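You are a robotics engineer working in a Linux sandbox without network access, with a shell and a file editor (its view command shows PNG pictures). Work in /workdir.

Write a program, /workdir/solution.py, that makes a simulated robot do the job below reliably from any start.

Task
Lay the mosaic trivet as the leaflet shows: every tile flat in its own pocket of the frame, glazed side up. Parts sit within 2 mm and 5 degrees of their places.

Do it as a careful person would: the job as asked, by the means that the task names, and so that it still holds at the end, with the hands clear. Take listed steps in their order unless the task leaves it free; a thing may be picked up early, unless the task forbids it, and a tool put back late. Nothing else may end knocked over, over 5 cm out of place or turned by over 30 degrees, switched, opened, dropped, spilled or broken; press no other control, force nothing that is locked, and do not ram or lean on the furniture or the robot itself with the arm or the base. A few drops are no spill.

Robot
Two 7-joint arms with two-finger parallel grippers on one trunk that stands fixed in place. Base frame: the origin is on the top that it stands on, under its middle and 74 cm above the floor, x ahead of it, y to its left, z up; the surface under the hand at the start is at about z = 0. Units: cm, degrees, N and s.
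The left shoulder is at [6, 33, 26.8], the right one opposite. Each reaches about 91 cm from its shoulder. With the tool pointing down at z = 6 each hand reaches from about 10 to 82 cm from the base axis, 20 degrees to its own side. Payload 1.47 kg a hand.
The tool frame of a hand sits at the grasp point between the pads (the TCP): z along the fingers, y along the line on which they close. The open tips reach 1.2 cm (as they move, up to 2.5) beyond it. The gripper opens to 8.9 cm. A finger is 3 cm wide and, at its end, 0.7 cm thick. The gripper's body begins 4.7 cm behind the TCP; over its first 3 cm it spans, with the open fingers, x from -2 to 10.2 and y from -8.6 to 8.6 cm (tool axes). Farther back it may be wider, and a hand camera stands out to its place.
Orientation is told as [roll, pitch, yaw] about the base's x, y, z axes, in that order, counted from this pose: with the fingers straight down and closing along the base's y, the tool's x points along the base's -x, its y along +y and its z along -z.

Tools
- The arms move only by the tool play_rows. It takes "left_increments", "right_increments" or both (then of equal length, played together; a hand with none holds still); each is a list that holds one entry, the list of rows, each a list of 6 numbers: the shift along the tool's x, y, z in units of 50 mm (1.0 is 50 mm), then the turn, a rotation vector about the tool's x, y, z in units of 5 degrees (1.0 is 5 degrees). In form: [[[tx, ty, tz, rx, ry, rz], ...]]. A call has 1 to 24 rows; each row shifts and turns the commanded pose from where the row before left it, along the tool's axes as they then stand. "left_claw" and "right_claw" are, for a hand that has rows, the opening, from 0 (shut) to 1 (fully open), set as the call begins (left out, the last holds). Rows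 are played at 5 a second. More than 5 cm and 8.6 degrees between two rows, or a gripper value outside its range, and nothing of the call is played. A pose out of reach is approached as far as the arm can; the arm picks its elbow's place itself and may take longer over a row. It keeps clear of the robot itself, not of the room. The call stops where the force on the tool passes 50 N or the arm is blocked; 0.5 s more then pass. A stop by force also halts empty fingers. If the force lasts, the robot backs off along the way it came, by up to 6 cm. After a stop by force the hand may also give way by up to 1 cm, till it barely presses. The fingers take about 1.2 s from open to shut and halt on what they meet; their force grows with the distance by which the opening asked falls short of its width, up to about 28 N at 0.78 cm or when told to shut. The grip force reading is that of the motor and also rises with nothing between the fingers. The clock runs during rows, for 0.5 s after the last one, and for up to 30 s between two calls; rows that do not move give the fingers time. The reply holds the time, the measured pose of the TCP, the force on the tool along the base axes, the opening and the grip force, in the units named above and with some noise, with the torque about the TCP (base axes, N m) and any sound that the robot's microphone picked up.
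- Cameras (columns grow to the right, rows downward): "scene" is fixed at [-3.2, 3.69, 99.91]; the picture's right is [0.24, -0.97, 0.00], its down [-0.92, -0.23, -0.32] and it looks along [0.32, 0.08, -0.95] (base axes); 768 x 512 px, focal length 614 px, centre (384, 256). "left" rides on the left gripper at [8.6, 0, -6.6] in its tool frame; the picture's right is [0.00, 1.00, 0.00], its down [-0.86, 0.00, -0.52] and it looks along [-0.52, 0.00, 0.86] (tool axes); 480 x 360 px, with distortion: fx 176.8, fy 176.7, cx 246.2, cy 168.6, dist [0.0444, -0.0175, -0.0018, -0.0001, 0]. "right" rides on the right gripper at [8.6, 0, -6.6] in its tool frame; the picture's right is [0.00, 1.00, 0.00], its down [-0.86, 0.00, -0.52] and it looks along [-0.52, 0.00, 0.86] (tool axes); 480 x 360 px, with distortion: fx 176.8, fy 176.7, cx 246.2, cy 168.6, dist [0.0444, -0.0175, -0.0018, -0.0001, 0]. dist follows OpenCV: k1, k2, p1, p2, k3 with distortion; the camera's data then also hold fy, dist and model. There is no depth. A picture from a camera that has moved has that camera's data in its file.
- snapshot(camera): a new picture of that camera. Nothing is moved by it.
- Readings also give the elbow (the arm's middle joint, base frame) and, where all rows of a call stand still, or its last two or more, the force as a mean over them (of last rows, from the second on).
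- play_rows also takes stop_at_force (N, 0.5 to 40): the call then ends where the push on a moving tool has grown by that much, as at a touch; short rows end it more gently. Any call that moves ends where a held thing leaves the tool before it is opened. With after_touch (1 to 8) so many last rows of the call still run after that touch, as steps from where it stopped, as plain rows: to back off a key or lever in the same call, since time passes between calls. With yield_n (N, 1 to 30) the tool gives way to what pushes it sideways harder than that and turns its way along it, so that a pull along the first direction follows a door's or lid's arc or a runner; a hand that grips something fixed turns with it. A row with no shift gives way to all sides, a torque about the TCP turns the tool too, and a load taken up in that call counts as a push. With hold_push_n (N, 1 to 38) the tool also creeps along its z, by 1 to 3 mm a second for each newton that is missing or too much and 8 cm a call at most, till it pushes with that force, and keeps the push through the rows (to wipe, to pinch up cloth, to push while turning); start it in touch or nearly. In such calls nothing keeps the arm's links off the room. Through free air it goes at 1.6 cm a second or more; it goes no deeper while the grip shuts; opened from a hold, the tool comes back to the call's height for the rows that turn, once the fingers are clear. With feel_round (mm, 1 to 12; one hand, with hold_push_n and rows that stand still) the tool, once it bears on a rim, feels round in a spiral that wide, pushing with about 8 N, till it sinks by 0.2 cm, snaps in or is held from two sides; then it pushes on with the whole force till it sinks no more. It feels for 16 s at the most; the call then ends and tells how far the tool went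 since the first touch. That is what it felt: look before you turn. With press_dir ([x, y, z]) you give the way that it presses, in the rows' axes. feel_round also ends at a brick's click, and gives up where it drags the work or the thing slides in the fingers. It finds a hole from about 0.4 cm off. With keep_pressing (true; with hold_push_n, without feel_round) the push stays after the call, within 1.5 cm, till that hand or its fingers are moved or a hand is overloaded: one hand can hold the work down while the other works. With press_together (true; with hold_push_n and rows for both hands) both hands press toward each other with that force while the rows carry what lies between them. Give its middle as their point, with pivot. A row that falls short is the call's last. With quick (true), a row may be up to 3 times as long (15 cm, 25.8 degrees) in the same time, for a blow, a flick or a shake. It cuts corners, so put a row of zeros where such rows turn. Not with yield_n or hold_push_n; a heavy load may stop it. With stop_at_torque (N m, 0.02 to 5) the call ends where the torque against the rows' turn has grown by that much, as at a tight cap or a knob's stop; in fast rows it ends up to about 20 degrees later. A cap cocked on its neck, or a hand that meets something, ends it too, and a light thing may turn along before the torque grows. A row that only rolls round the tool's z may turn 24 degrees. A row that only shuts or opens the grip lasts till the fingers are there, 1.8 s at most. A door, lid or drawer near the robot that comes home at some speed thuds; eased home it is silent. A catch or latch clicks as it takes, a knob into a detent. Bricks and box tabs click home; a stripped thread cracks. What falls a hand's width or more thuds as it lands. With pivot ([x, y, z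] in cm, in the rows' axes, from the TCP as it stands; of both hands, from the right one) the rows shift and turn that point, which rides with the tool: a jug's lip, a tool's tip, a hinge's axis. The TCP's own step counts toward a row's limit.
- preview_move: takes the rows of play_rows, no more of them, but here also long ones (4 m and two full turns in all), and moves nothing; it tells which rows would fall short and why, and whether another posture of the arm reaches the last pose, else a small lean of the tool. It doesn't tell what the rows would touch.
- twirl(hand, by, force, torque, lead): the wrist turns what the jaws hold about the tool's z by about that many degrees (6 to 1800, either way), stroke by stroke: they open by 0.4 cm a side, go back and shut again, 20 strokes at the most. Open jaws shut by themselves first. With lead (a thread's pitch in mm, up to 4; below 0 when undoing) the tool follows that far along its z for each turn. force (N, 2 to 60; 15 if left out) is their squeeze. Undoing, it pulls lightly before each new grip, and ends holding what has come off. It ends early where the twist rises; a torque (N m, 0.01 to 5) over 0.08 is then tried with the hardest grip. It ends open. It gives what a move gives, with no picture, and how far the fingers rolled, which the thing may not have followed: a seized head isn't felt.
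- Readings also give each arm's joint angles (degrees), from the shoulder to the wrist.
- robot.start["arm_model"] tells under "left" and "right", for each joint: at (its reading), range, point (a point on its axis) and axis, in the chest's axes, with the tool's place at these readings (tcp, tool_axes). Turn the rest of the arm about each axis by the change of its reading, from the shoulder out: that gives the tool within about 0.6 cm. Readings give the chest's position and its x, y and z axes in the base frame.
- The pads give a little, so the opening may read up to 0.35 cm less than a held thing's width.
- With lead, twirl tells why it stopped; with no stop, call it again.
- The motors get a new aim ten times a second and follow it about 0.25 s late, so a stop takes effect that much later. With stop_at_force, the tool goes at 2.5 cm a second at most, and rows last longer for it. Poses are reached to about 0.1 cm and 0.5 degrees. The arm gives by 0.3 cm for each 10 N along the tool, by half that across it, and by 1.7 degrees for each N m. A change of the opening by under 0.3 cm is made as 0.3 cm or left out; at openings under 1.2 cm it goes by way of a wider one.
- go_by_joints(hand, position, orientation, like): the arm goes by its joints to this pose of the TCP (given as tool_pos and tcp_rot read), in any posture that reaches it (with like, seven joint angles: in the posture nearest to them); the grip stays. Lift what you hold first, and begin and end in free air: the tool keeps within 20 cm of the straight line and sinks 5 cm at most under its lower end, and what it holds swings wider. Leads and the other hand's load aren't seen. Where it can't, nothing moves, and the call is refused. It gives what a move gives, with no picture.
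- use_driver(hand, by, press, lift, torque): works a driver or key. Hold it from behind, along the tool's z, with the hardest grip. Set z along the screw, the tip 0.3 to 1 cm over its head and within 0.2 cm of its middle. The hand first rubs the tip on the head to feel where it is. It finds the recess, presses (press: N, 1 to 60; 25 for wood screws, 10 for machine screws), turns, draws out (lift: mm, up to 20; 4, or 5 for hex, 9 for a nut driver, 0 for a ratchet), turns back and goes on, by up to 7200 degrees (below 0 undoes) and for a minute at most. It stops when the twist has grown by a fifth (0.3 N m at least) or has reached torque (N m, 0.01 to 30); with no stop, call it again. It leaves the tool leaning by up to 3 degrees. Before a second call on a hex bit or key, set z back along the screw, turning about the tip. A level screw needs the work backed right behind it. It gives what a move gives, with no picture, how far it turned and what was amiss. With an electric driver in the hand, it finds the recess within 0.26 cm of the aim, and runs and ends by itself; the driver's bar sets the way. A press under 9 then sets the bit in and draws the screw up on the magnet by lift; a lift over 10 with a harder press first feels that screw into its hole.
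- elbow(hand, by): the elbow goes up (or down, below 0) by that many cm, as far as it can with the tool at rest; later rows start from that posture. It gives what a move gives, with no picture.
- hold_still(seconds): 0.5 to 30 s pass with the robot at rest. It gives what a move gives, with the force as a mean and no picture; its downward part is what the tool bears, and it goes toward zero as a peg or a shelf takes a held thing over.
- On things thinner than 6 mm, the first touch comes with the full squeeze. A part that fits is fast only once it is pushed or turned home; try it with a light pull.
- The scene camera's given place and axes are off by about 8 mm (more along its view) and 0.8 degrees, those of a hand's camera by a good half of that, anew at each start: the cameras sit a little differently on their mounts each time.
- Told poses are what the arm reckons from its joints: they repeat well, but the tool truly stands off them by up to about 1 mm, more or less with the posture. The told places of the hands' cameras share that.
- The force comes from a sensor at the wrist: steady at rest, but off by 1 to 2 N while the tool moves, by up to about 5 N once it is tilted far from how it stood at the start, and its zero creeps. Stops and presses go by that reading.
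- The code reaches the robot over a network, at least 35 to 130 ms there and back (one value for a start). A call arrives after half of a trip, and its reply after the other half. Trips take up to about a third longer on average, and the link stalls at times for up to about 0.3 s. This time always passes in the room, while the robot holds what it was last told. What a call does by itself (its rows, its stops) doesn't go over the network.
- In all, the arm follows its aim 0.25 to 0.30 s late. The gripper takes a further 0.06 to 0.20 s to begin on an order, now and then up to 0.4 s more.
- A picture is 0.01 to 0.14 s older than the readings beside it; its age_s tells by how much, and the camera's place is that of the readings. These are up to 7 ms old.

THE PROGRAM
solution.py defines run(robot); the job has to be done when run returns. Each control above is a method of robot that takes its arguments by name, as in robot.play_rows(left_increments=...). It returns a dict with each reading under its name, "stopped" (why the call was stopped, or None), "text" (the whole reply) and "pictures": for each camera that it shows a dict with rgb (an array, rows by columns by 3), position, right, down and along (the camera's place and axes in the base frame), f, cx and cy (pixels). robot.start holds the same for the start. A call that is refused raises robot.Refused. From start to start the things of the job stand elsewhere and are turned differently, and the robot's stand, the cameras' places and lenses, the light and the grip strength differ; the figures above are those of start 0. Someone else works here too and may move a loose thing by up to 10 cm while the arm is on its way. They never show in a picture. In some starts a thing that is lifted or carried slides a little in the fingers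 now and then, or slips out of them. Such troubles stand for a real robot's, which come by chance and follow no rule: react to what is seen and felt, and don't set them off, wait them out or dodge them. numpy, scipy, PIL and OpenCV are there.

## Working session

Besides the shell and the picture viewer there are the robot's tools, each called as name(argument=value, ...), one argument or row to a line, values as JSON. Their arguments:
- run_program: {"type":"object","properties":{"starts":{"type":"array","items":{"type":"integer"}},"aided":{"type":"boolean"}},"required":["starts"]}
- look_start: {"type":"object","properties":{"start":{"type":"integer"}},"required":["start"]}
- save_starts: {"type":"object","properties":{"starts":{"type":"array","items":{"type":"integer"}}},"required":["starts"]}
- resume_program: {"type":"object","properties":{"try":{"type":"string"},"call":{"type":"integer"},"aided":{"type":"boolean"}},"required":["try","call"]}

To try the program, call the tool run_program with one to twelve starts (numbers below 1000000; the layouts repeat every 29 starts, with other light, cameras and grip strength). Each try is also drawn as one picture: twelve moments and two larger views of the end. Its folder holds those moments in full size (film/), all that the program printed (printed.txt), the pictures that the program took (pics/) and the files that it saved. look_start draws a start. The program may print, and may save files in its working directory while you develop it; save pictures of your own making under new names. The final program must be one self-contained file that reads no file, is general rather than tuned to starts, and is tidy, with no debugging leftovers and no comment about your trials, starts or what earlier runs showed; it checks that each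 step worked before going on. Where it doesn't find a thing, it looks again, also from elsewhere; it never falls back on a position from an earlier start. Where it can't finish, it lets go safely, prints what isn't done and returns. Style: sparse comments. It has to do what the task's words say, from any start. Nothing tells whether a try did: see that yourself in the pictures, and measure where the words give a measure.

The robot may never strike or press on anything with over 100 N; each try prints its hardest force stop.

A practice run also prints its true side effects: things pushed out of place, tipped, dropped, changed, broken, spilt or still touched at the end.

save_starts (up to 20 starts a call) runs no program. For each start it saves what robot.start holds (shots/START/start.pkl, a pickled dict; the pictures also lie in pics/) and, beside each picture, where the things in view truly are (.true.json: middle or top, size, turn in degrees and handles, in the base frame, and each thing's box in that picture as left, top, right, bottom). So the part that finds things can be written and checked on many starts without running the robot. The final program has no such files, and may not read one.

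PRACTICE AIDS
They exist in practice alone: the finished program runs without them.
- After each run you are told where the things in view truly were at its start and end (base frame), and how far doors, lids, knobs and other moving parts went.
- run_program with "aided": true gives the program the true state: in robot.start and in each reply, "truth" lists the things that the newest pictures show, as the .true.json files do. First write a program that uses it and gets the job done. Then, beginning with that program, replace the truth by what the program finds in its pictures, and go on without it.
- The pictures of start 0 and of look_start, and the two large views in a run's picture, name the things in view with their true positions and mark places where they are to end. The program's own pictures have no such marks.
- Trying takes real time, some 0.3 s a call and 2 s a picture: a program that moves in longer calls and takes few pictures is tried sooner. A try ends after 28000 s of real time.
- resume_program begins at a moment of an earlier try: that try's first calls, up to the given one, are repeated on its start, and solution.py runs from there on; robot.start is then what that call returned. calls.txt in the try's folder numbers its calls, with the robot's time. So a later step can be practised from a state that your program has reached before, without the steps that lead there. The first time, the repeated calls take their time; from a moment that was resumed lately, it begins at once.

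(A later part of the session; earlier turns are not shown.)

```bash
cd /workdir && ls && ls dev && md5sum solution.py dev/final_a.py && wc -l dev/p*.py && cat dev/off.py && cat dev/fin.py && cat dev/mk.sh
```

```text
__pycache__
dev
dev_v1
dev_v2
dev_v3
dev_v4
pics
runs
shots
solution.py
start0
v
b2.py
b2v.py
b3.py
b4.py
ba.pkl
ba.py
base.py
bench.py
calls.py
cases.py
cases_018_start12.pkl
cases_018_start14.pkl
cases_018_start18.pkl
cases_018_start2.pkl
cases_018_start21.pkl
cases_018_start28.pkl
cases_018_start3.pkl
cases_018_start4.pkl
cases_020_start18.pkl
cases_020_start3.pkl
cases_020_start36.pkl
cases_020_start37.pkl
cases_020_start38.pkl
cases_020_start39.pkl
cases_020_start4.pkl
cases_020_start41.pkl
cases_021_start42.pkl
cases_021_start43.pkl
cases_021_start44.pkl
cases_021_start45.pkl
cases_021_start46.pkl
cases_021_start47.pkl
cases_024_start12.pkl
cases_024_start18.pkl
cases_024_start2.pkl
cases_024_start28.pkl
cases_025_start43.pkl
cases_025_start45.pkl
cases_025_start46.pkl
cases_025_start47.pkl
cases_025_start48.pkl
cases_025_start49.pkl
ed.py
ev.sh
exp.py
fin.py
final_a.py
last.py
leaf.py
mk.sh
mont.py
off.py
p1.py
p2.py
p3.py
p4.py
pecks.py
rec.py
s2.py
slips.py
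survey.py
sv.py
tones.py
tones2.py
tr.py
v0.py
warm.py
why.py
x1.py
x2.py
x3.py
x4.py
x5.py
x6.py
x7.py
x8.py
15e70cd7ac0d9947379fe98ea53a4569  solution.py
15e70cd7ac0d9947379fe98ea53a4569  dev/final_a.py
  366 dev/p1.py
  212 dev/p2.py
  157 dev/p3.py
  668 dev/p4.py
   11 dev/pecks.py
 1414 total
import pickle, glob, json, sys, os, cv2, numpy as np
sys.path.insert(0,'/workdir/dev')
from mont import mont
np.set_printoptions(suppress=True, linewidth=200, precision=3, legacy='1.25')
exec(open('/workdir/dev/p1.py').read()+open('/workdir/dev/p2.py').read()+open('/workdir/dev/p3.py').read())
def load(run):
    """list of views (with .hand .opening .side .call .truth .file), mounts, log"""
    start, log = pickle.load(open(f'/workdir/runs/{run}/log.pkl','rb'))
    files=sorted([f for f in glob.glob(f'/workdir/runs/{run}/pics/*.png') if '/000_' not in f], key=lambda f:int(os.path.basename(f).split('_')[0]))
    mounts={e[1]:e[2] for e in log if e[0]=='mount'}
    views=[]; last=start; k=0; n=0
    for name,kw,r in log:
        if not isinstance(kw,dict): continue
        n+=1
        if not isinstance(r,dict): continue
        if 'left_tool_pos' in r: last=r
        if name=='snapshot':
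            side=kw['camera']; f=files[k]; k+=1
            if side=='scene': continue
            class Rb:
                def snapshot(s,camera): return {'pictures':{side:{**r['pictures'][side],'rgb':cv2.imread(f)[...,::-1]}}}
            Rb.start=start
            a=Arm(Rb(),side); a.read(last)
            if side in mounts: a.mount=mounts[side][0]; a.calibrated=True
            v=a.look(); v.hand=a.hand; v.opening=a.opening; v.side=side; v.call=n; v.truth=r.get('truth'); v.file=f
            views.append(v)
    return views,mounts,log
def crop(v,T,half=70,k=4,gamma=0.6,cells=None,edges=None):
    c=v.pixels(T[:3,3]); M=np.array([[k,0,k*(half-c[0])],[0,k,k*(half*.75-c[1])]])
    im=255*(v.rgb[...,::-1]/255)**gamma; im[...,2]+=25*(1-v.seen)
    im=cv2.warpAffine(im.clip(0,255).astype(np.uint8),M,(2*half*k,int(1.5*half*k)),flags=cv2.INTER_CUBIC)
    P=lambda uv: tuple(int(x*16) for x in M@[*uv,1])
    if cells:
        for p in v.pixels(corners_of(cells,T)): cv2.circle(im,P(p),24,(0,255,255),-1,cv2.LINE_AA,4)
    if edges is not None:
        for p in edges.uv: cv2.circle(im,P(p),20,(0,0,255),-1,cv2.LINE_AA,4)
    return im
import re
t=''.join(open(f'/workdir/dev/p{i}.py').read().rstrip('\n')+'\n\n\n' for i in (1,2,3,4)).rstrip('\n')+'\n'
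out=[]
for l in t.split('\n'):
    s=l.strip()
    if s.startswith("print('") or s.startswith('LOG.append') or 'FAULT(' in s or 'shade_of.tone' in s: continue
    out.append(l)
open('/workdir/solution.py','w').write('\n'.join(out))
print(len(out),[ (i+1,len(l)) for i,l in enumerate(out) if len(l)>120])
cd /workdir; cat dev/p1.py dev/p2.py dev/p3.py dev/p4.py dev/${1:-x2}.py dev/rec.py > solution.py; python -m py_compile solution.py; python -m pyflakes solution.py 2>/dev/null
```

```bash
cd /workdir && cat dev/p1.py
```

```text
"""Lay the mosaic trivet as its leaflet shows: small tiles first, then oblong, then large."""
from collections import Counter
from contextlib import suppress
from dataclasses import dataclass
from functools import cached_property
from itertools import cycle, product

import cv2
import numpy as np
from scipy import ndimage
from scipy.spatial.transform import Rotation

# Sizes of the kit and of the gripper. Lengths are in cm and angles in degrees throughout.
CELLS, PITCH, JOINT, THICK = 6, 2.6, 0.2, 1.0
OUTER, INNER, HANDLE_WIDTH = 9.4, 7.85, 4.4
RIM_HEIGHT, POCKET_DEPTH, RIB_HEIGHT = 2.1, 0.6, 0.4
LAID_HEIGHT = RIM_HEIGHT - POCKET_DEPTH + THICK
TRAY_FLOOR, TRAY_RIM = 0.4, 1.2
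SIZES = {(1, 1): 'small', (2, 1): 'oblong', (2, 2): 'large'}
SHADES = ('black', 'grey', 'white')
GLAZE_LIGHT, BACK_COLOUR = dict(zip(SHADES, (50, 140, 215))), (185, 170, 136)
CARD_WIDTH, CARD_HEIGHT, CARD_LEAN = 42.0, 30.6, 30.0
PLAN_UP, PLAN_RIGHT, PLAN_SCALE = 6.33, 13.38, 0.4745
TIP_REACH = ([0.0, 1.3, 2.4, 3.1, 4.0, 5.0, 6.0, 8.9], [2.42, 2.5, 2.5, 2.47, 2.39, 2.26, 2.08, 1.2])
FULL_OPEN = 8.9

TRAVEL = 6.8
DOWN = np.diag([-1.0, 1.0, -1.0, 1.0])
SIDES = np.array([[1.0, 0, 0], [0, 1, 0], [-1, 0, 0], [0, -1, 0]])


class Setback(Exception):
    """A step did not work out."""


class Stopped(Setback):
    """The robot ended a move early."""


class FellShort(Setback):
    """An arm did not get where it was sent."""


class OutOfReach(Setback):
    """No arm may go to a place."""


class Slip(Setback):
    """The held tile has left the fingers."""


# ---------------------------------------------------------------- geometry

def pose(x=0.0, y=0.0, z=0.0, yaw=0.0):
    c, s = np.cos(np.radians(yaw)), np.sin(np.radians(yaw))
    return np.array([[c, -s, 0, x], [s, c, 0, y], [0, 0, 1, z], [0, 0, 0, 1.0]])


def twist(v):
    """The pose given by a shift v[:3] and a rotation vector v[3:]."""
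    T = pose(*v[:3])
    T[:3, :3] = cv2.Rodrigues(np.radians(np.asarray(v[3:], float)))[0]
    return T


def tipped(roll=0.0, pitch=0.0):
    return twist([0, 0, 0, roll, pitch, 0])


def untwist(T):
    return np.r_[T[:3, 3], Rotation.from_matrix(T[:3, :3]).as_rotvec(degrees=True)]


def between(A, B):
    return np.linalg.inv(A) @ B


def apply(T, points):
    return np.asarray(points, float) @ T[:3, :3].T + T[:3, 3]


def yaw_of(T):
    return np.degrees(np.arctan2(T[1, 0], T[0, 0]))


def tilt_of(T):
    return np.degrees(np.arccos(min(1.0, T[2, 2])))


def level(T, z):
    return pose(T[0, 3], T[1, 3], z, yaw_of(T))


def apart(A, B):
    return np.linalg.norm(A[:2, 3] - B[:2, 3])


def wrap(angle, period=360):
    return (angle + period / 2) % period - period / 2


def unit(v):
    return v / (np.linalg.norm(v, axis=-1, keepdims=True) + 1e-9)


def grid(xs, ys, zs=(0.0,)):
    return np.stack(np.meshgrid(xs, ys, zs, indexing='ij'), -1).reshape(-1, 3)


def span(half, step):
    return np.arange(-round(half / step), round(half / step) + 1) * step


def tip_reach(opening):
    return np.interp(opening, *TIP_REACH)


def half_of(cells):
    return (np.array(cells) * PITCH - JOINT) / 2


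def inside(points, T, half):
    return (abs((points - T[:3, 3])[..., :2] @ T[:2, :2]) < half).all(-1)


def face_of(cells, T):
    return apply(T, grid(span(0.6, 0.3), span(0.6, 0.3)) * [*cells, 0])


def solve(misses, spread, start=None, soft=0.5):
    """Robust least squares of pixel misses; spread is each unknown's likely size."""
    spread = np.asarray(spread, float)
    x = np.zeros(len(spread)) if start is None else start.copy()
    prior = (0.4 / spread) ** 2
    for _ in range(3):
        r = misses(x)
        J = np.stack([misses(x + d) - r for d in np.eye(len(x)) * 1e-4], 1) * 1e4
        step = np.zeros(len(x))
        for scale in (8, 4, 2, 1, 1):
            w = 1 / (1 + ((r + J @ step) / (soft * scale)) ** 2)
            step = -np.linalg.solve(J.T @ (J * w[:, None]) + np.diag(prior), J.T @ (w * r) + prior * x)
        x = x + step
    return x


# ---------------------------------------------------------------- pictures

class View:
    """A picture with its camera; `seen` is false where the hand hides the room."""

    def __init__(self, picture, hand, mount, opening):
        self.picture, self.hand, self.opening = picture, hand, opening
        self.rgb = np.asarray(picture['rgb'], np.float32)
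        self.camera = hand @ mount
        self.seen = np.zeros(self.rgb.shape[:2], np.float32)
        self.seen[4:-4, 4:-4] = 1

    @cached_property
    def cast(self):
        """The hue that colourless things have in this picture."""
        tone = np.log(self.rgb[(self.rgb.min(2) > 50) & (self.rgb.max(2) < 235)])
        chroma, cast = tone - tone.mean(1, keepdims=True), np.zeros(3)
        for within in (0.25, 0.18, 0.12, 0.08):
            cast = np.median(np.vstack([cast, chroma[np.linalg.norm(chroma - cast, axis=1) < within]]), 0)
        return np.exp(cast)

    def pixels(self, points, camera=None):
        camera = self.camera if camera is None else camera
        p = self.picture
        local = (points - camera[:3, 3]) @ camera[:3, :3]
        depth = np.maximum(local[..., 2], 0.3)
        x, y = local[..., 0] / depth, local[..., 1] / depth
        k1, k2, p1, p2, k3 = p.get('dist', [0] * 5)
        r = np.minimum(x * x + y * y, 3.5)
        gain = 1 + r * (k1 + r * (k2 + r * k3))
        u = x * gain + 2 * p1 * x * y + p2 * (r + 2 * x * x)
        v = y * gain + 2 * p2 * x * y + p1 * (r + 2 * y * y)
        return np.stack([p['f'] * u + p['cx'], p.get('fy', p['f']) * v + p['cy']], -1) - 0.5

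    def hide(self, points):
        hull = cv2.convexHull(self.pixels(points).clip(-3000, 3000).astype(np.int32))
        cv2.fillConvexPoly(self.seen, hull, 0)

    def shows(self, points):
        return sample(self.seen, self.pixels(points)) > 0.99

    def colours(self, points):
        return sample(self.rgb, self.pixels(points))

    def across(self, points, along, outward, reach):
        """Cuts across an edge: pixels, normals, offsets, and the colours with their slopes there."""
        uv = self.pixels(points)
        tangent = unit(self.pixels(points + 0.01 * along) - uv)
        normal = tangent[:, ::-1] * [-1, 1]
        normal *= np.sign(((self.pixels(points + 0.01 * outward) - uv) * normal).sum(1))[:, None]
        s = span(reach + 3, 0.25)
        cuts = uv[:, None] + s[:, None] * normal[:, None]
        colour = np.mean([sample(self.rgb, cuts + k * tangent[:, None], cv2.INTER_CUBIC) for k in span(2, 1)], 0)
        slope = 4 * ndimage.gaussian_filter1d(colour, 3, axis=1, order=1)
        return uv, normal, s[12:-12], colour, slope[:, 12:-12]


def sample(image, uv, how=cv2.INTER_LINEAR):
    flat = uv.reshape(-1, uv.shape[-2], 2).astype(np.float32)
    return cv2.remap(image, flat, None, how).reshape(uv.shape[:-1] + image.shape[2:])


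@dataclass
class Edges:
    """Points of a model, and where one picture shows the edges through them."""
    view: View
    points: np.ndarray
    uv: np.ndarray
    normal: np.ndarray

    @classmethod
    def at_peaks(cls, view, points, uv, normal, s, strength, least, trust=1.0, masked=True):
        peaks = strength * (strength == ndimage.maximum_filter1d(strength, 3, axis=1))
        k = (peaks * trust).argmax(1).clip(1, len(s) - 2)
        a, b, c = (strength[np.arange(len(k)), k + i] for i in (-1, 0, 1))
        offset = s[k] + 0.125 * (a - c) / np.minimum(a - 2 * b + c, -1e-6)
        good = (b > least) & (b >= a) & (b >= c) & (sample(view.seen, uv) > 0.99 if masked else True)
        return cls(view, points[good], (uv + offset[:, None] * normal)[good], normal[good])

    def misses(self, T, camera=None):
        return ((self.view.pixels(apply(T, self.points), camera) - self.uv) * self.normal).sum(1)


# ---------------------------------------------------------------- frame and leaflet
# A frame's pose lies in the middle of its rim's top, with x toward the handle.

def search_frame(view, planes, reach_x, reach_y):
    """The best match of a wooden rim with a handle on any of these planes: (score, pose)."""
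    step = 0.4
    x, y = np.meshgrid(span(12.8, step), span(12.8, step), indexing='ij')
    ring = np.maximum(abs(x), abs(y))
    tab = (np.minimum(abs(x), abs(y)) < 1.8) & (ring > OUTER) & (ring < 11.8)
    wood = (ring > INNER) & (ring < OUTER) | tab & (x > OUTER)
    around = ((ring > OUTER) & (ring < 11) | tab) & ~wood
    template = (wood / wood.sum() - around / around.sum()).astype(np.float32)
    red, blue = view.rgb[..., 0], view.rgb[..., 2]
    woody = np.clip((red - blue) / (red + blue + 20) * 4 - 0.35, 0, 1)
    woody = (woody - 0.4) * view.seen
    xs, ys = span(reach_x + 12.8, step), span(reach_y + 12.8, step)
    points = grid(xs, ys).reshape(len(xs), len(ys), 3)
    best = (-1.0, None)
    for plane in planes:
        scores = cv2.matchTemplate(sample(woody, view.pixels(apply(plane, points))), template, cv2.TM_CCORR)
        if scores.max() > best[0]:
            i, j = np.array(np.unravel_index(scores.argmax(), scores.shape)) + len(x) // 2
            best = (float(scores.max()), plane @ pose(xs[i], ys[j]))
    return best


def spot_frame(view, x, y, reach):
    return search_frame(view, [pose(x, y, RIM_HEIGHT, yaw) for yaw in range(0, 360, 3)], reach, reach)


def rim_edges(view, T, reach):
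    outward = np.repeat(SIDES, 40, 0)
    along = np.cross([0, 0, 1], outward)
    points = outward * OUTER + along * np.tile(np.linspace(-8.6, 8.6, 40), 4)[:, None]
    bare = (outward[:, 0] < 1) | (abs(points[:, 1]) > 3.6)
    points, along, outward = points[bare], along[bare] @ T[:3, :3].T, outward[bare] @ T[:3, :3].T
    uv, normal, s, _, slope = view.across(apply(T, points), along, outward, reach)
    return Edges.at_peaks(view, points, uv, normal, s, slope[..., 2] - slope[..., 0], 5)


def fit_rim(view, guess, spread, reaches=(8, 3, 2)):
    """The frame's pose near a guess, or None if the picture does not bear it out."""
    x = np.zeros(6)
    for reach in reaches:
        edges = rim_edges(view, guess @ twist(x), reach)
        x = solve(lambda d: edges.misses(guess @ twist(d)), spread, x, reach / 6)
    T = guess @ twist(x)
    hits = edges.points[abs(edges.misses(T)) < 0.7]
    per_side = (hits @ SIDES.T > OUTER - 0.1).sum(0)
    return T if len(hits) >= 25 and min(per_side[::2].sum(), per_side[1::2].sum()) >= 4 else None


def finger_edges(view, reach):
    inward = np.repeat(SIDES[1::2], 8, 0)
    points = grid(np.tile(np.linspace(-0.8, 0.8, 8), 2), (0,), (-tip_reach(view.opening),)) - inward * view.opening / 2
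    turn = view.hand[:3, :3]
    uv, normal, s, _, slope = view.across(apply(view.hand, points), turn[:, 0], inward @ turn.T, reach)
    return Edges.at_peaks(view, points, uv, normal, s, slope[..., 0], 5, masked=False)


def fit_mount(views, frames, mount):
    """How a camera sits on its hand and where the frame is, from the frame's pose as each view shows it."""
    rims = [rim_edges(view, T, 2) for view, T in zip(views, frames)]
    frame, fingers = level(frames[0], RIM_HEIGHT), []

    def misses(x):
        M, T, shifts = mount @ twist(x[:6]), frame @ pose(x[6], x[7], 0, x[8]), x[10:].reshape(-1, 6)
        return np.concatenate([e.misses(T @ twist(d), e.view.hand @ M) for e, d in zip(rims, shifts)]
                              + [e.misses(np.eye(4), M) + x[9] for e in fingers])

    for _ in range(2):
        x = solve(misses, [0.6] * 3 + [0.3] * 3 + [2, 2, 4, 1] + ([0.04] * 3 + [0.07] * 3) * len(views))
        print('fit', x[:10], abs(x[10:].reshape(-1, 6)).max(0), np.mean(abs(misses(x)) < 0.7), [len(e.points) for e in fingers])
        if abs(x[10:].reshape(-1, 6)[:, :3]).max() > 0.3 or np.mean(abs(misses(x)) < 0.7) < 0.8:
            raise Setback('the views of the frame disagree')
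        for view in views:
            view.camera = view.hand @ mount @ twist(x[:6])
        fingers = [finger_edges(view, 4) for view in views]
    return mount @ twist(x[:6]), frame @ pose(x[6], x[7], 0, x[8])


@dataclass(eq=False)
class Pocket:
    """Its pose is that of the laid tile's top within the frame, with x along the longer side."""
    cells: tuple
    pose: np.ndarray
    shade: str = ''
    filled: bool = False

    def takes(self, tile):
        return (self.cells, self.shade) == (tile.cells, tile.shade)


def read_pockets(views, frame):
    """Join the cells of the frame's grid that no rib parts."""
    joined = np.zeros((2 * CELLS - 1,) * 2, bool)
    joined[::2, ::2] = True
    for i, j in np.argwhere(np.indices(joined.shape).sum(0) % 2):
        x, y = (np.array([i, j]) - CELLS + 1) * PITCH / 2
        rib = frame @ pose(x, y, RIB_HEIGHT - POCKET_DEPTH, 0 if i % 2 else 90)
        points = apply(rib, grid(span(0.5, 0.05), span(0.8, 0.1))).reshape(21, 17, 3)
        pale = [(v.colours(points) @ [-0.3, 0, 1]).mean(1) for v in views if v.shows(points).all()]
        if not pale:
            raise Setback('part of the frame is hidden')
        joined[i, j] = np.median([p[6:15].max() - max(p[0], p[-1]) for p in pale]) < 6
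    pockets = []
    for box in ndimage.find_objects(ndimage.label(joined)[0]):
        cells = [(s.stop - s.start + 1) // 2 for s in box]
        x, y = [(s.start + s.stop + 1 - 2 * CELLS) * PITCH / 4 for s in box]
        place = pose(x, y, THICK - POCKET_DEPTH, 90 * (cells[1] > cells[0]))
        pockets.append(Pocket((max(cells), min(cells)), place))
    if any(p.cells not in SIZES for p in pockets) or sum(np.prod(p.cells) for p in pockets) != CELLS ** 2:
        raise Setback('the pockets are not clear')
    return pockets


# The leaflet's pose lies in the middle of its foot, with x away from the reader.
CARD_FACE = tipped(pitch=CARD_LEAN - 90)
CARD_PLAN = CARD_FACE @ pose(PLAN_UP, -PLAN_RIGHT) @ np.diag([PLAN_SCALE] * 3 + [1])


def read_leaflet(view, near, pockets):
    """Give each pocket the shade that the drawing from above has; returns the leaflet's pose."""
    feet = [near @ pose(yaw=yaw) @ pose(x) for yaw in span(30, 5) for x in span(13, 0.65)]
    score, plan = search_frame(view, [foot @ CARD_PLAN for foot in feet], 0.8, 44)
    plan = fit_rim(view, plan, [2, 2, 2, 5, 1, 3], (4, 2, 2)) if score > 0.35 else None
    if plan is None:
        raise Setback('the leaflet is not in sight')
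    patches = [face_of(p.cells, plan @ level(p.pose, 0)) for p in pockets]
    light = np.array([view.colours(patch).mean(1) for patch in patches])
    light = (light - light.mean(1).min()) / np.ptp(light.mean(1))
    if light.std(1).max() > 0.08 or not all(view.shows(patch).all() for patch in patches):
        raise Setback('the leaflet does not match the pockets')
    for pocket, value in zip(pockets, light.mean(1)):
        pocket.shade = 'white' if value > 0.65 else 'grey' if value > 0.16 else 'black'
    return level(plan @ np.linalg.inv(CARD_PLAN), 0)
```

```bash
cd /workdir && sed -n 1,330p dev/p4.py
```

```text
# ---------------------------------------------------------------- the job

FLAT = [1, 1, 0.001, 0.001, 0.001, 10]
FEELER = 1.3
GRIP_DEPTH = 0.72
TAKE_LEAN, LEAVE_LEAN = -22, 65
HAND_OUTLINE = np.r_[grid((-1.5, 1.5), (-3.6, 3.6), (-2.5,)), grid((-2, 2), (-8.6, 8.6), (4.7,)),
                     grid((-10.2,), (-2.5, 2.5), (4.7,)), grid((-4.5, 4.5), (-7, 7), (7.7,))]
LOOKOUTS = [(36, 14), (36, -8), (36, 36), (28, 14), (44, 0), (36, -30)]
CALIBRATION_STANDS = [(82, (-1, 0)), (-8, (-4, 5)), (-8, (3, -5)), (-50, (-1, 0)), (-100, (-1, 0))]
PATIENCE = 14


def over(T, z, opening=FEELER, lean=0):
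    """The hand's pose with its fingertips at height z above a place."""
    return level(T, z) @ tipped(pitch=lean) @ pose(z=tip_reach(opening))


def facing(T, z, ahead=0.0, heading=0.0, step=30):
    """Hand poses all round a place, those nearest to a heading first."""
    return [pose(*T[:2, 3], z, heading + turn) @ pose(ahead) for turn in sorted(range(-180, 180, step), key=abs)]


def tile_stand(H, ahead):
    return level(H, TRAVEL) @ pose(yaw=8) @ pose(ahead)


def finger_prints(H, width):
    """The ground that the fingertips need on their way down to grip this width."""
    ys = width / 2 + np.linspace(0.1, 1.4, 5)
    return apply(H, grid(np.linspace(-1.7, 1.7, 9), np.r_[ys, -ys]))


def extent(cells, turn):
    """A tile's length and width as a hand turned by a multiple of 90 degrees meets them."""
    return 2 * np.roll(half_of(cells), turn // 90)


@dataclass
class Plan:
    """Who takes which tile where; the turns are the hand's, against the tile and against the pocket."""
    arm: Arm
    flipped: bool
    tile: Tile
    pocket: Pocket
    take_turn: int
    lay_turn: int
    ahead: float


class Job:
    def __init__(self, robot):
        self.robot = robot
        self.arms = [Arm(robot, 'left'), Arm(robot, 'right')]
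        self.frame = self.leaflet = None
        self.pockets, self.trays, self.tiles, self.tried = [], [], [], []
        # The one tile that has left its known place and is not yet laid.
        self.stray = None
        self.lost_at, self.doubted = [], []
        self.headings = cycle((0, 45, -45, 20, -70))
        self.setbacks = self.searches = 0

    def open_pockets(self):
        return [p for p in self.pockets if not p.filled]

    def ready_arms(self):
        return [arm for arm in self.arms if arm.calibrated]

    def partner(self, arm):
        return self.arms[arm is self.arms[0]]

    def on_tray(self, T):
        return any(inside(T[:3, 3], *tray) for tray in self.trays)

    # ---- where the hands can go

    def relief(self, points, without=None):
        """The height of what is known to lie at these points."""
        blocks = [(T @ pose(z=dz), half - inset) for T, half in self.trays
                  for dz, inset in ((0, -0.2), (TRAY_FLOOR - TRAY_RIM, 0.7))]
        blocks += [(self.leaflet @ pose(10, 0, 9), (10, CARD_WIDTH / 2))]
        blocks += [(self.frame, OUTER), (self.frame @ pose(OUTER), 3),
                   (self.frame @ pose(z=RIB_HEIGHT - POCKET_DEPTH), INNER - 0.1)]
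        blocks += [(self.frame @ p.pose @ pose(z=0 if p.filled else -THICK), half_of(p.cells)) for p in self.pockets]
        blocks += [(t.pose, half_of(t.cells)) for t in self.tiles if t is not without]
        height = np.zeros(len(points))
        for T, half in blocks:
            height[inside(points, T, half)] = T[2, 3]
        return height

    def allows(self, arm, flipped, *poses):
        """Whether the arm reaches these poses, clear of the leaflet, the arms' bases and the camera's mast."""
        for T in poses:
            if not arm.reaches(T, flipped) or self.partner(arm).polar(T)[0] < (28 if flipped else 20.5):
                return False
            body = apply(T, HAND_OUTLINE)
            own, other, mast = (np.linalg.norm(body[:, :2] - foot, axis=1).min()
                                for foot in (arm.base, self.partner(arm).base, 0))
            if own < 8.2 or other < np.interp(T[2, 3], (9, 13), (10.5, 15.5)) or mast < 4:
                return False
            if self.leaflet is not None:
                wrist = pose(*T[:3, 3], arm.polar(T)[1]) @ pose(7.6 if flipped else 0)
                body = np.r_[body, apply(wrist, grid((0, 5), (-7, 7), (21,)))]
                up, right, out = apply(np.linalg.inv(self.leaflet @ CARD_FACE), body).T
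                if np.max([out, abs(right) - CARD_WIDTH / 2, up - CARD_HEIGHT], 0).min() < 1.2:
                    return False
        return True

    def has_room(self, tile, T, turn):
        """Whether the fingers would get down beside the tile if it lay at T."""
        prints = finger_prints(T @ pose(yaw=turn), extent(tile.cells, turn)[1])
        return self.relief(prints, tile).max() < T[2, 3] - 0.45

    def tries(self, H, within):
        return sum(apart(T, H) < within and abs(wrap(yaw_of(T) - yaw_of(H), 180)) < 30 for T in self.tried)

    def effort(self, arm, flipped):
        near = arm.polar(pose(*LOOKOUTS[0]) if self.frame is None else self.frame)[0] < 42
        return 2 * (arm is not self.arm) + 4 * (flipped != arm.flipped) + 2 * (flipped != near)

    def engage(self, arm, flipped):
        self.partner(arm).park()
        if arm.flipped != flipped or arm.cramped():
            print('posture', arm.side, flipped, arm.joints)
            arm.park(flipped)
        self.arm = arm

    def travel(self, goal, opening=None):
        """Go to a pose, passing above everything on the table."""
        arm = self.arm
        up, across = (pose(z=max(0, TRAVEL - T[2, 3])) @ T for T in (arm.aim, goal))
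        arm.move(up, across, opening=opening, rest=2)
        arm.raise_elbow()
        if across[2, 3] > goal[2, 3]:
            arm.move(goal, step=0.5, stop_at_force=5)

    def reach(self, choices, arms=None, postures=(True, False), shift=(0, 0, 0)):
        """Engage the handiest arm for these poses; returns those that it may go to and shift from."""
        allowed = {way: [H for H in choices if self.allows(*way, H, pose(*shift) @ H)]
                   for way in product(arms or self.ready_arms() or self.arms, postures)}
        ways = [way for way in allowed if allowed[way]]
        if not ways:
            raise OutOfReach('no arm reaches the place')
        way = min(ways, key=lambda way: self.effort(*way) - 7 * min(len(allowed[way]) / len(choices), 0.6)
                  + 3 * (way[0].polar(choices[0])[0] > 58))
        self.engage(*way)
        return allowed[way]

    def visit(self, choices, arms=None, opening=None):
        goal = self.reach(choices, arms)[0]
        self.travel(goal, opening)
        return goal

    def feel(self, T, top):
        """The height at which the fingertips, which hover above, meet a surface."""
        if not self.arm.touch(over(T, top - 0.45)):
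            raise Setback('nothing was felt where a surface was seen')
        return self.arm.tips()

    # ---- finding things

    def find_frame(self):
        for x, y in LOOKOUTS if self.frame is None else [self.frame[:2, 3]] + LOOKOUTS:
            self.visit(facing(pose(x, y), 24, -6, 8), opening=FULL_OPEN)
            view = self.arm.look()
            score, frame = spot_frame(view, x, y, 24)
            frame = fit_rim(view, frame, [1, 1, 1, 1, 1, 3]) if score > 0.35 else None
            if frame is not None:
                self.frame = level(frame, RIM_HEIGHT)
                print('found frame', untwist(frame), round(score, 2))
                self.note_trays(view, self.frame)
                return
        raise Setback('the frame is nowhere to be seen')

    def note_trays(self, view, place):
        """Keep the first sight of each tray until there is one from straight above."""
        for tray in spot_trays(view, level(place, TRAY_RIM)):
            others = [t for t in self.trays if apart(t[0], tray[0]) > 20]
            if len(others) == len(self.trays) or apart(tray[0], place) < 11:
                self.trays = others + [tray]

    def view_frame(self, arms=None):
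        self.visit(facing(self.frame, 14, 2, 8 + 25 * (self.setbacks % 3)), arms, FULL_OPEN)
        view = self.arm.look()
        self.refit_frame(view)
        return view

    def refit_frame(self, view):
        frame = fit_rim(view, pose(z=self.arm.rise) @ self.frame, [1, 1, 0.03, 0.1, 0.1, 3])
        if frame is None:
            raise Setback('the frame has moved')
        print('  frame', untwist(frame))
        self.frame = level(frame, RIM_HEIGHT)

    def calibrate(self, arm):
        """Learn how the hand's camera sits by viewing the frame from several sides and touching its rim."""
        self.visit(facing(self.frame, 15, -1, -8), [arm], 3.0)
        views = [arm.look()]
        guess = spot_frame(views[0], *self.frame[:2, 3], 14)[1]
        for turn, shift in CALIBRATION_STANDS:
            stand = level(guess, 8) @ pose(yaw=turn) @ pose(*shift)
            if self.allows(arm, arm.flipped, stand):
                self.visit([stand], [arm])
                views.append(arm.look())
        frames = [fit_rim(view, guess, [1, 1, 1, 1, 1, 3], (22, 10, 4, 2)) for view in views]
        print('calib', len(views), [T is not None for T in frames])
        views, frames = ([item for item, T in zip(items, frames) if T is not None] for items in (views, frames))
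        if len(views) < 4:
            raise Setback('the frame was not seen well enough')
        mount, frame = fit_mount(views, frames, arm.mount)
        spots = facing(frame, RIM_HEIGHT + 3.1, -(OUTER + INNER) / 2, yaw_of(frame), 90)
        arm.rise = self.feel(self.visit(spots, [arm], FEELER), RIM_HEIGHT) - RIM_HEIGHT
        arm.lift(TRAVEL)
        arm.mount, self.frame = pose(z=arm.rise) @ mount, frame
        views.append(self.view_frame([arm]))
        self.pockets = self.pockets or read_pockets(views, frame)
        arm.calibrated = True
        print('mount', untwist(arm.mount), untwist(frame), 'rise', arm.rise)
        LOG.append(('mount', arm.side, (arm.mount, self.frame)))

    def study_leaflet(self):
        middle = np.median([T[:2, 3] for T in [self.frame] + [tray for tray, _ in self.trays]], 0)
        near = pose(middle[0] + 17, self.frame[1, 3])
        for x, y, z in ((-4, -12, 17), (-4, -3, 17), (-4, -21, 17), (-12, -12, 14), (-6, 8, 17), (3, -12, 29)):
            with suppress(Setback):
                self.visit(facing(near @ pose(x, y), z)[:3], opening=FULL_OPEN)
                self.leaflet = read_leaflet(self.arm.look(), near, self.pockets)
                return
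        raise Setback('the leaflet cannot be read')

    def survey(self, place, heading):
        arms = [min(self.ready_arms(), key=lambda arm: arm.polar(place)[0])]
        self.visit(facing(place, 20, -3, heading)[:3] + facing(pose(4) @ place, 22, -5, heading), arms, FULL_OPEN)
        view = self.arm.look()
        self.note_trays(view, place)
        tiles = spot_tiles(view, level(place, TRAY_FLOOR + THICK), 20)
        print('survey', place[:2, 3], heading, [(t.cells, round(t.tone, 2), round(t.score, 1)) for t in tiles])
        for tile in tiles:
            middle, eye = tile.pose[:3, 3], view.camera[:3, 3]
            if not self.on_tray(tile.pose):
                tile.pose[:3, 3] = eye + (middle - eye) * (eye[2] - THICK) / (eye[2] - middle[2])
            behind = inside(middle, self.leaflet @ pose(20), (20, CARD_WIDTH / 2 + 2))
            if not (behind or inside(middle, self.frame, OUTER + 0.5) or shows_back(view, tile)):
                self.tiles = [t for t in self.tiles if apart(t.pose, tile.pose) > 2] + [tile]

    def take_stock(self):
        """Find a tile for each open pocket; if some are missing, look from other sides and farther out."""
        self.tiles, self.stray = [], None
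        for x, y in [(0, 0), (0, 0)] + [(-13, 0), (13, 0), (0, 13), (0, -13)] * (self.setbacks > 3):
            heading = next(self.headings)
            trays = sorted((T for T, _ in self.trays), key=lambda T: self.arm.polar(T)[0])
            beside = [pose(y=side) @ self.frame for side in (26, -26)] * (len(trays) < 2)
            for place in trays + beside + self.lost_at:
                with suppress(OutOfReach):
                    self.survey(pose(x, y) @ place, heading)
                missing = (Counter((p.cells, p.shade) for p in self.open_pockets())
                           - Counter((t.cells, t.shade) for t in self.tiles))
                if not missing:
                    return
        cells, shade = min(missing)
        places = self.lost_at + [self.frame] + trays
        self.stray = Tile(cells, places[self.searches % len(places)], shade)
        self.searches += 1
        raise Setback(f'a tile is missing ({SIZES[cells]}, {shade})')

    # ---- one tile

    def plan(self, cells):
        best = (np.inf, None)
        for tile, take_turn in product(self.tiles, range(0, 360, 90)):
            take = over(tile.pose @ pose(yaw=take_turn), tile.pose[2, 3] - GRIP_DEPTH)
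            tries = self.tries(take, 1.5)
            if tile.cells != cells or tries > 1 or not self.has_room(tile, tile.pose, take_turn):
                continue
            length, width = extent(cells, take_turn)
            for pocket, lay_turn in product(self.open_pockets(), range(0, 360, 90)):
                if not pocket.takes(tile) or extent(cells, lay_turn)[1] != width:
                    continue
                seat = self.frame @ pocket.pose @ pose(yaw=lay_turn)
                lay = over(seat, seat[2, 3] - GRIP_DEPTH)
                crowded = self.relief(finger_prints(lay, width - 0.5)).max()
                for arm, flipped, ahead in product(self.ready_arms(), (True, False), (9.5 - length / 2, 4)):
                    cost = (self.effort(arm, flipped) + 10 * tries + 1.2 * crowded + 1.5 * (ahead == 4) + 0.1 * width
                            + (abs(yaw_of(take)) + abs(yaw_of(lay))) / 180 + 3 * (abs(arm.polar(take)[1]) > 50))
                    if cost < best[0] and self.allows(arm, flipped, take, lay, self.frame_stand(lay),
                                                      tile_stand(take, ahead)):
                        best = (cost, Plan(arm, flipped, tile, pocket, take_turn, lay_turn, ahead))
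        return best[1]

    def frame_stand(self, lay):
        return pose(*self.frame[:2, 3], TRAVEL, yaw_of(lay) + 6) @ pose(1)

    def take(self, plan):
        """Look at the tile closely, feel its top and grip it; returns its pose in the hand."""
        arm, tile, turn = plan.arm, plan.tile, pose(yaw=plan.take_turn)
        width = extent(tile.cells, plan.take_turn)[1]
        self.tried.append(tile.pose @ turn)
        self.engage(arm, plan.flipped)
        self.travel(tile_stand(tile.pose @ turn, plan.ahead), FEELER)
        view = arm.look()
        near = [t for t in spot_tiles(view, pose(z=arm.rise) @ tile.pose, 1.2) if t.cells == tile.cells]
        skew = tile.skew_to(near[0].pose) if near else 90
        if abs(skew) > 15:
            raise Setback('the tile is no longer where it was')
        T, share = fit_tile([view], tile.cells, pose(*near[0].pose[:3, 3], yaw_of(tile.pose) + skew), FLAT)
        print('  look', untwist(T)[[0, 1, 5]], round(share, 2), tile.shade, round(tile.tone, 2), round(near[0].tone, 2), round(near[0].score, 1))
        self.tiles.remove(tile)
        self.stray = tile
        if share < 0.6:
            raise Setback('the tile is not clear to see')
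        H = T @ turn
        self.travel(over(H, T[2, 3] + 0.6))
        top = self.feel(H, T[2, 3])
        if abs(top - T[2, 3]) > 0.2:
            raise Setback('the tile does not lie flat')
        arm.move(over(H, top + 0.25), rest=0)
        arm.grip(width + 0.7)
        if arm.touch(over(H, top - GRIP_DEPTH, width), 3) and arm.tips() > top - 0.45:
            raise Setback('the fingers do not get down beside the tile')
        self.close_on(width, 0.2)
        x, _, z = between(arm.hand, level(T, top))[:3, 3]
        print('  top', round(top, 2), 'held', np.r_[x, _, z + tip_reach(width)], arm.opening)
        arm.lift(TRAVEL)
        return pose(x, 0, z, -plan.take_turn)

    def close_on(self, width, within):
        self.arm.grip(0)
        if abs(self.arm.opening - width) > within:
            raise Setback('the fingers did not close on the tile')
```

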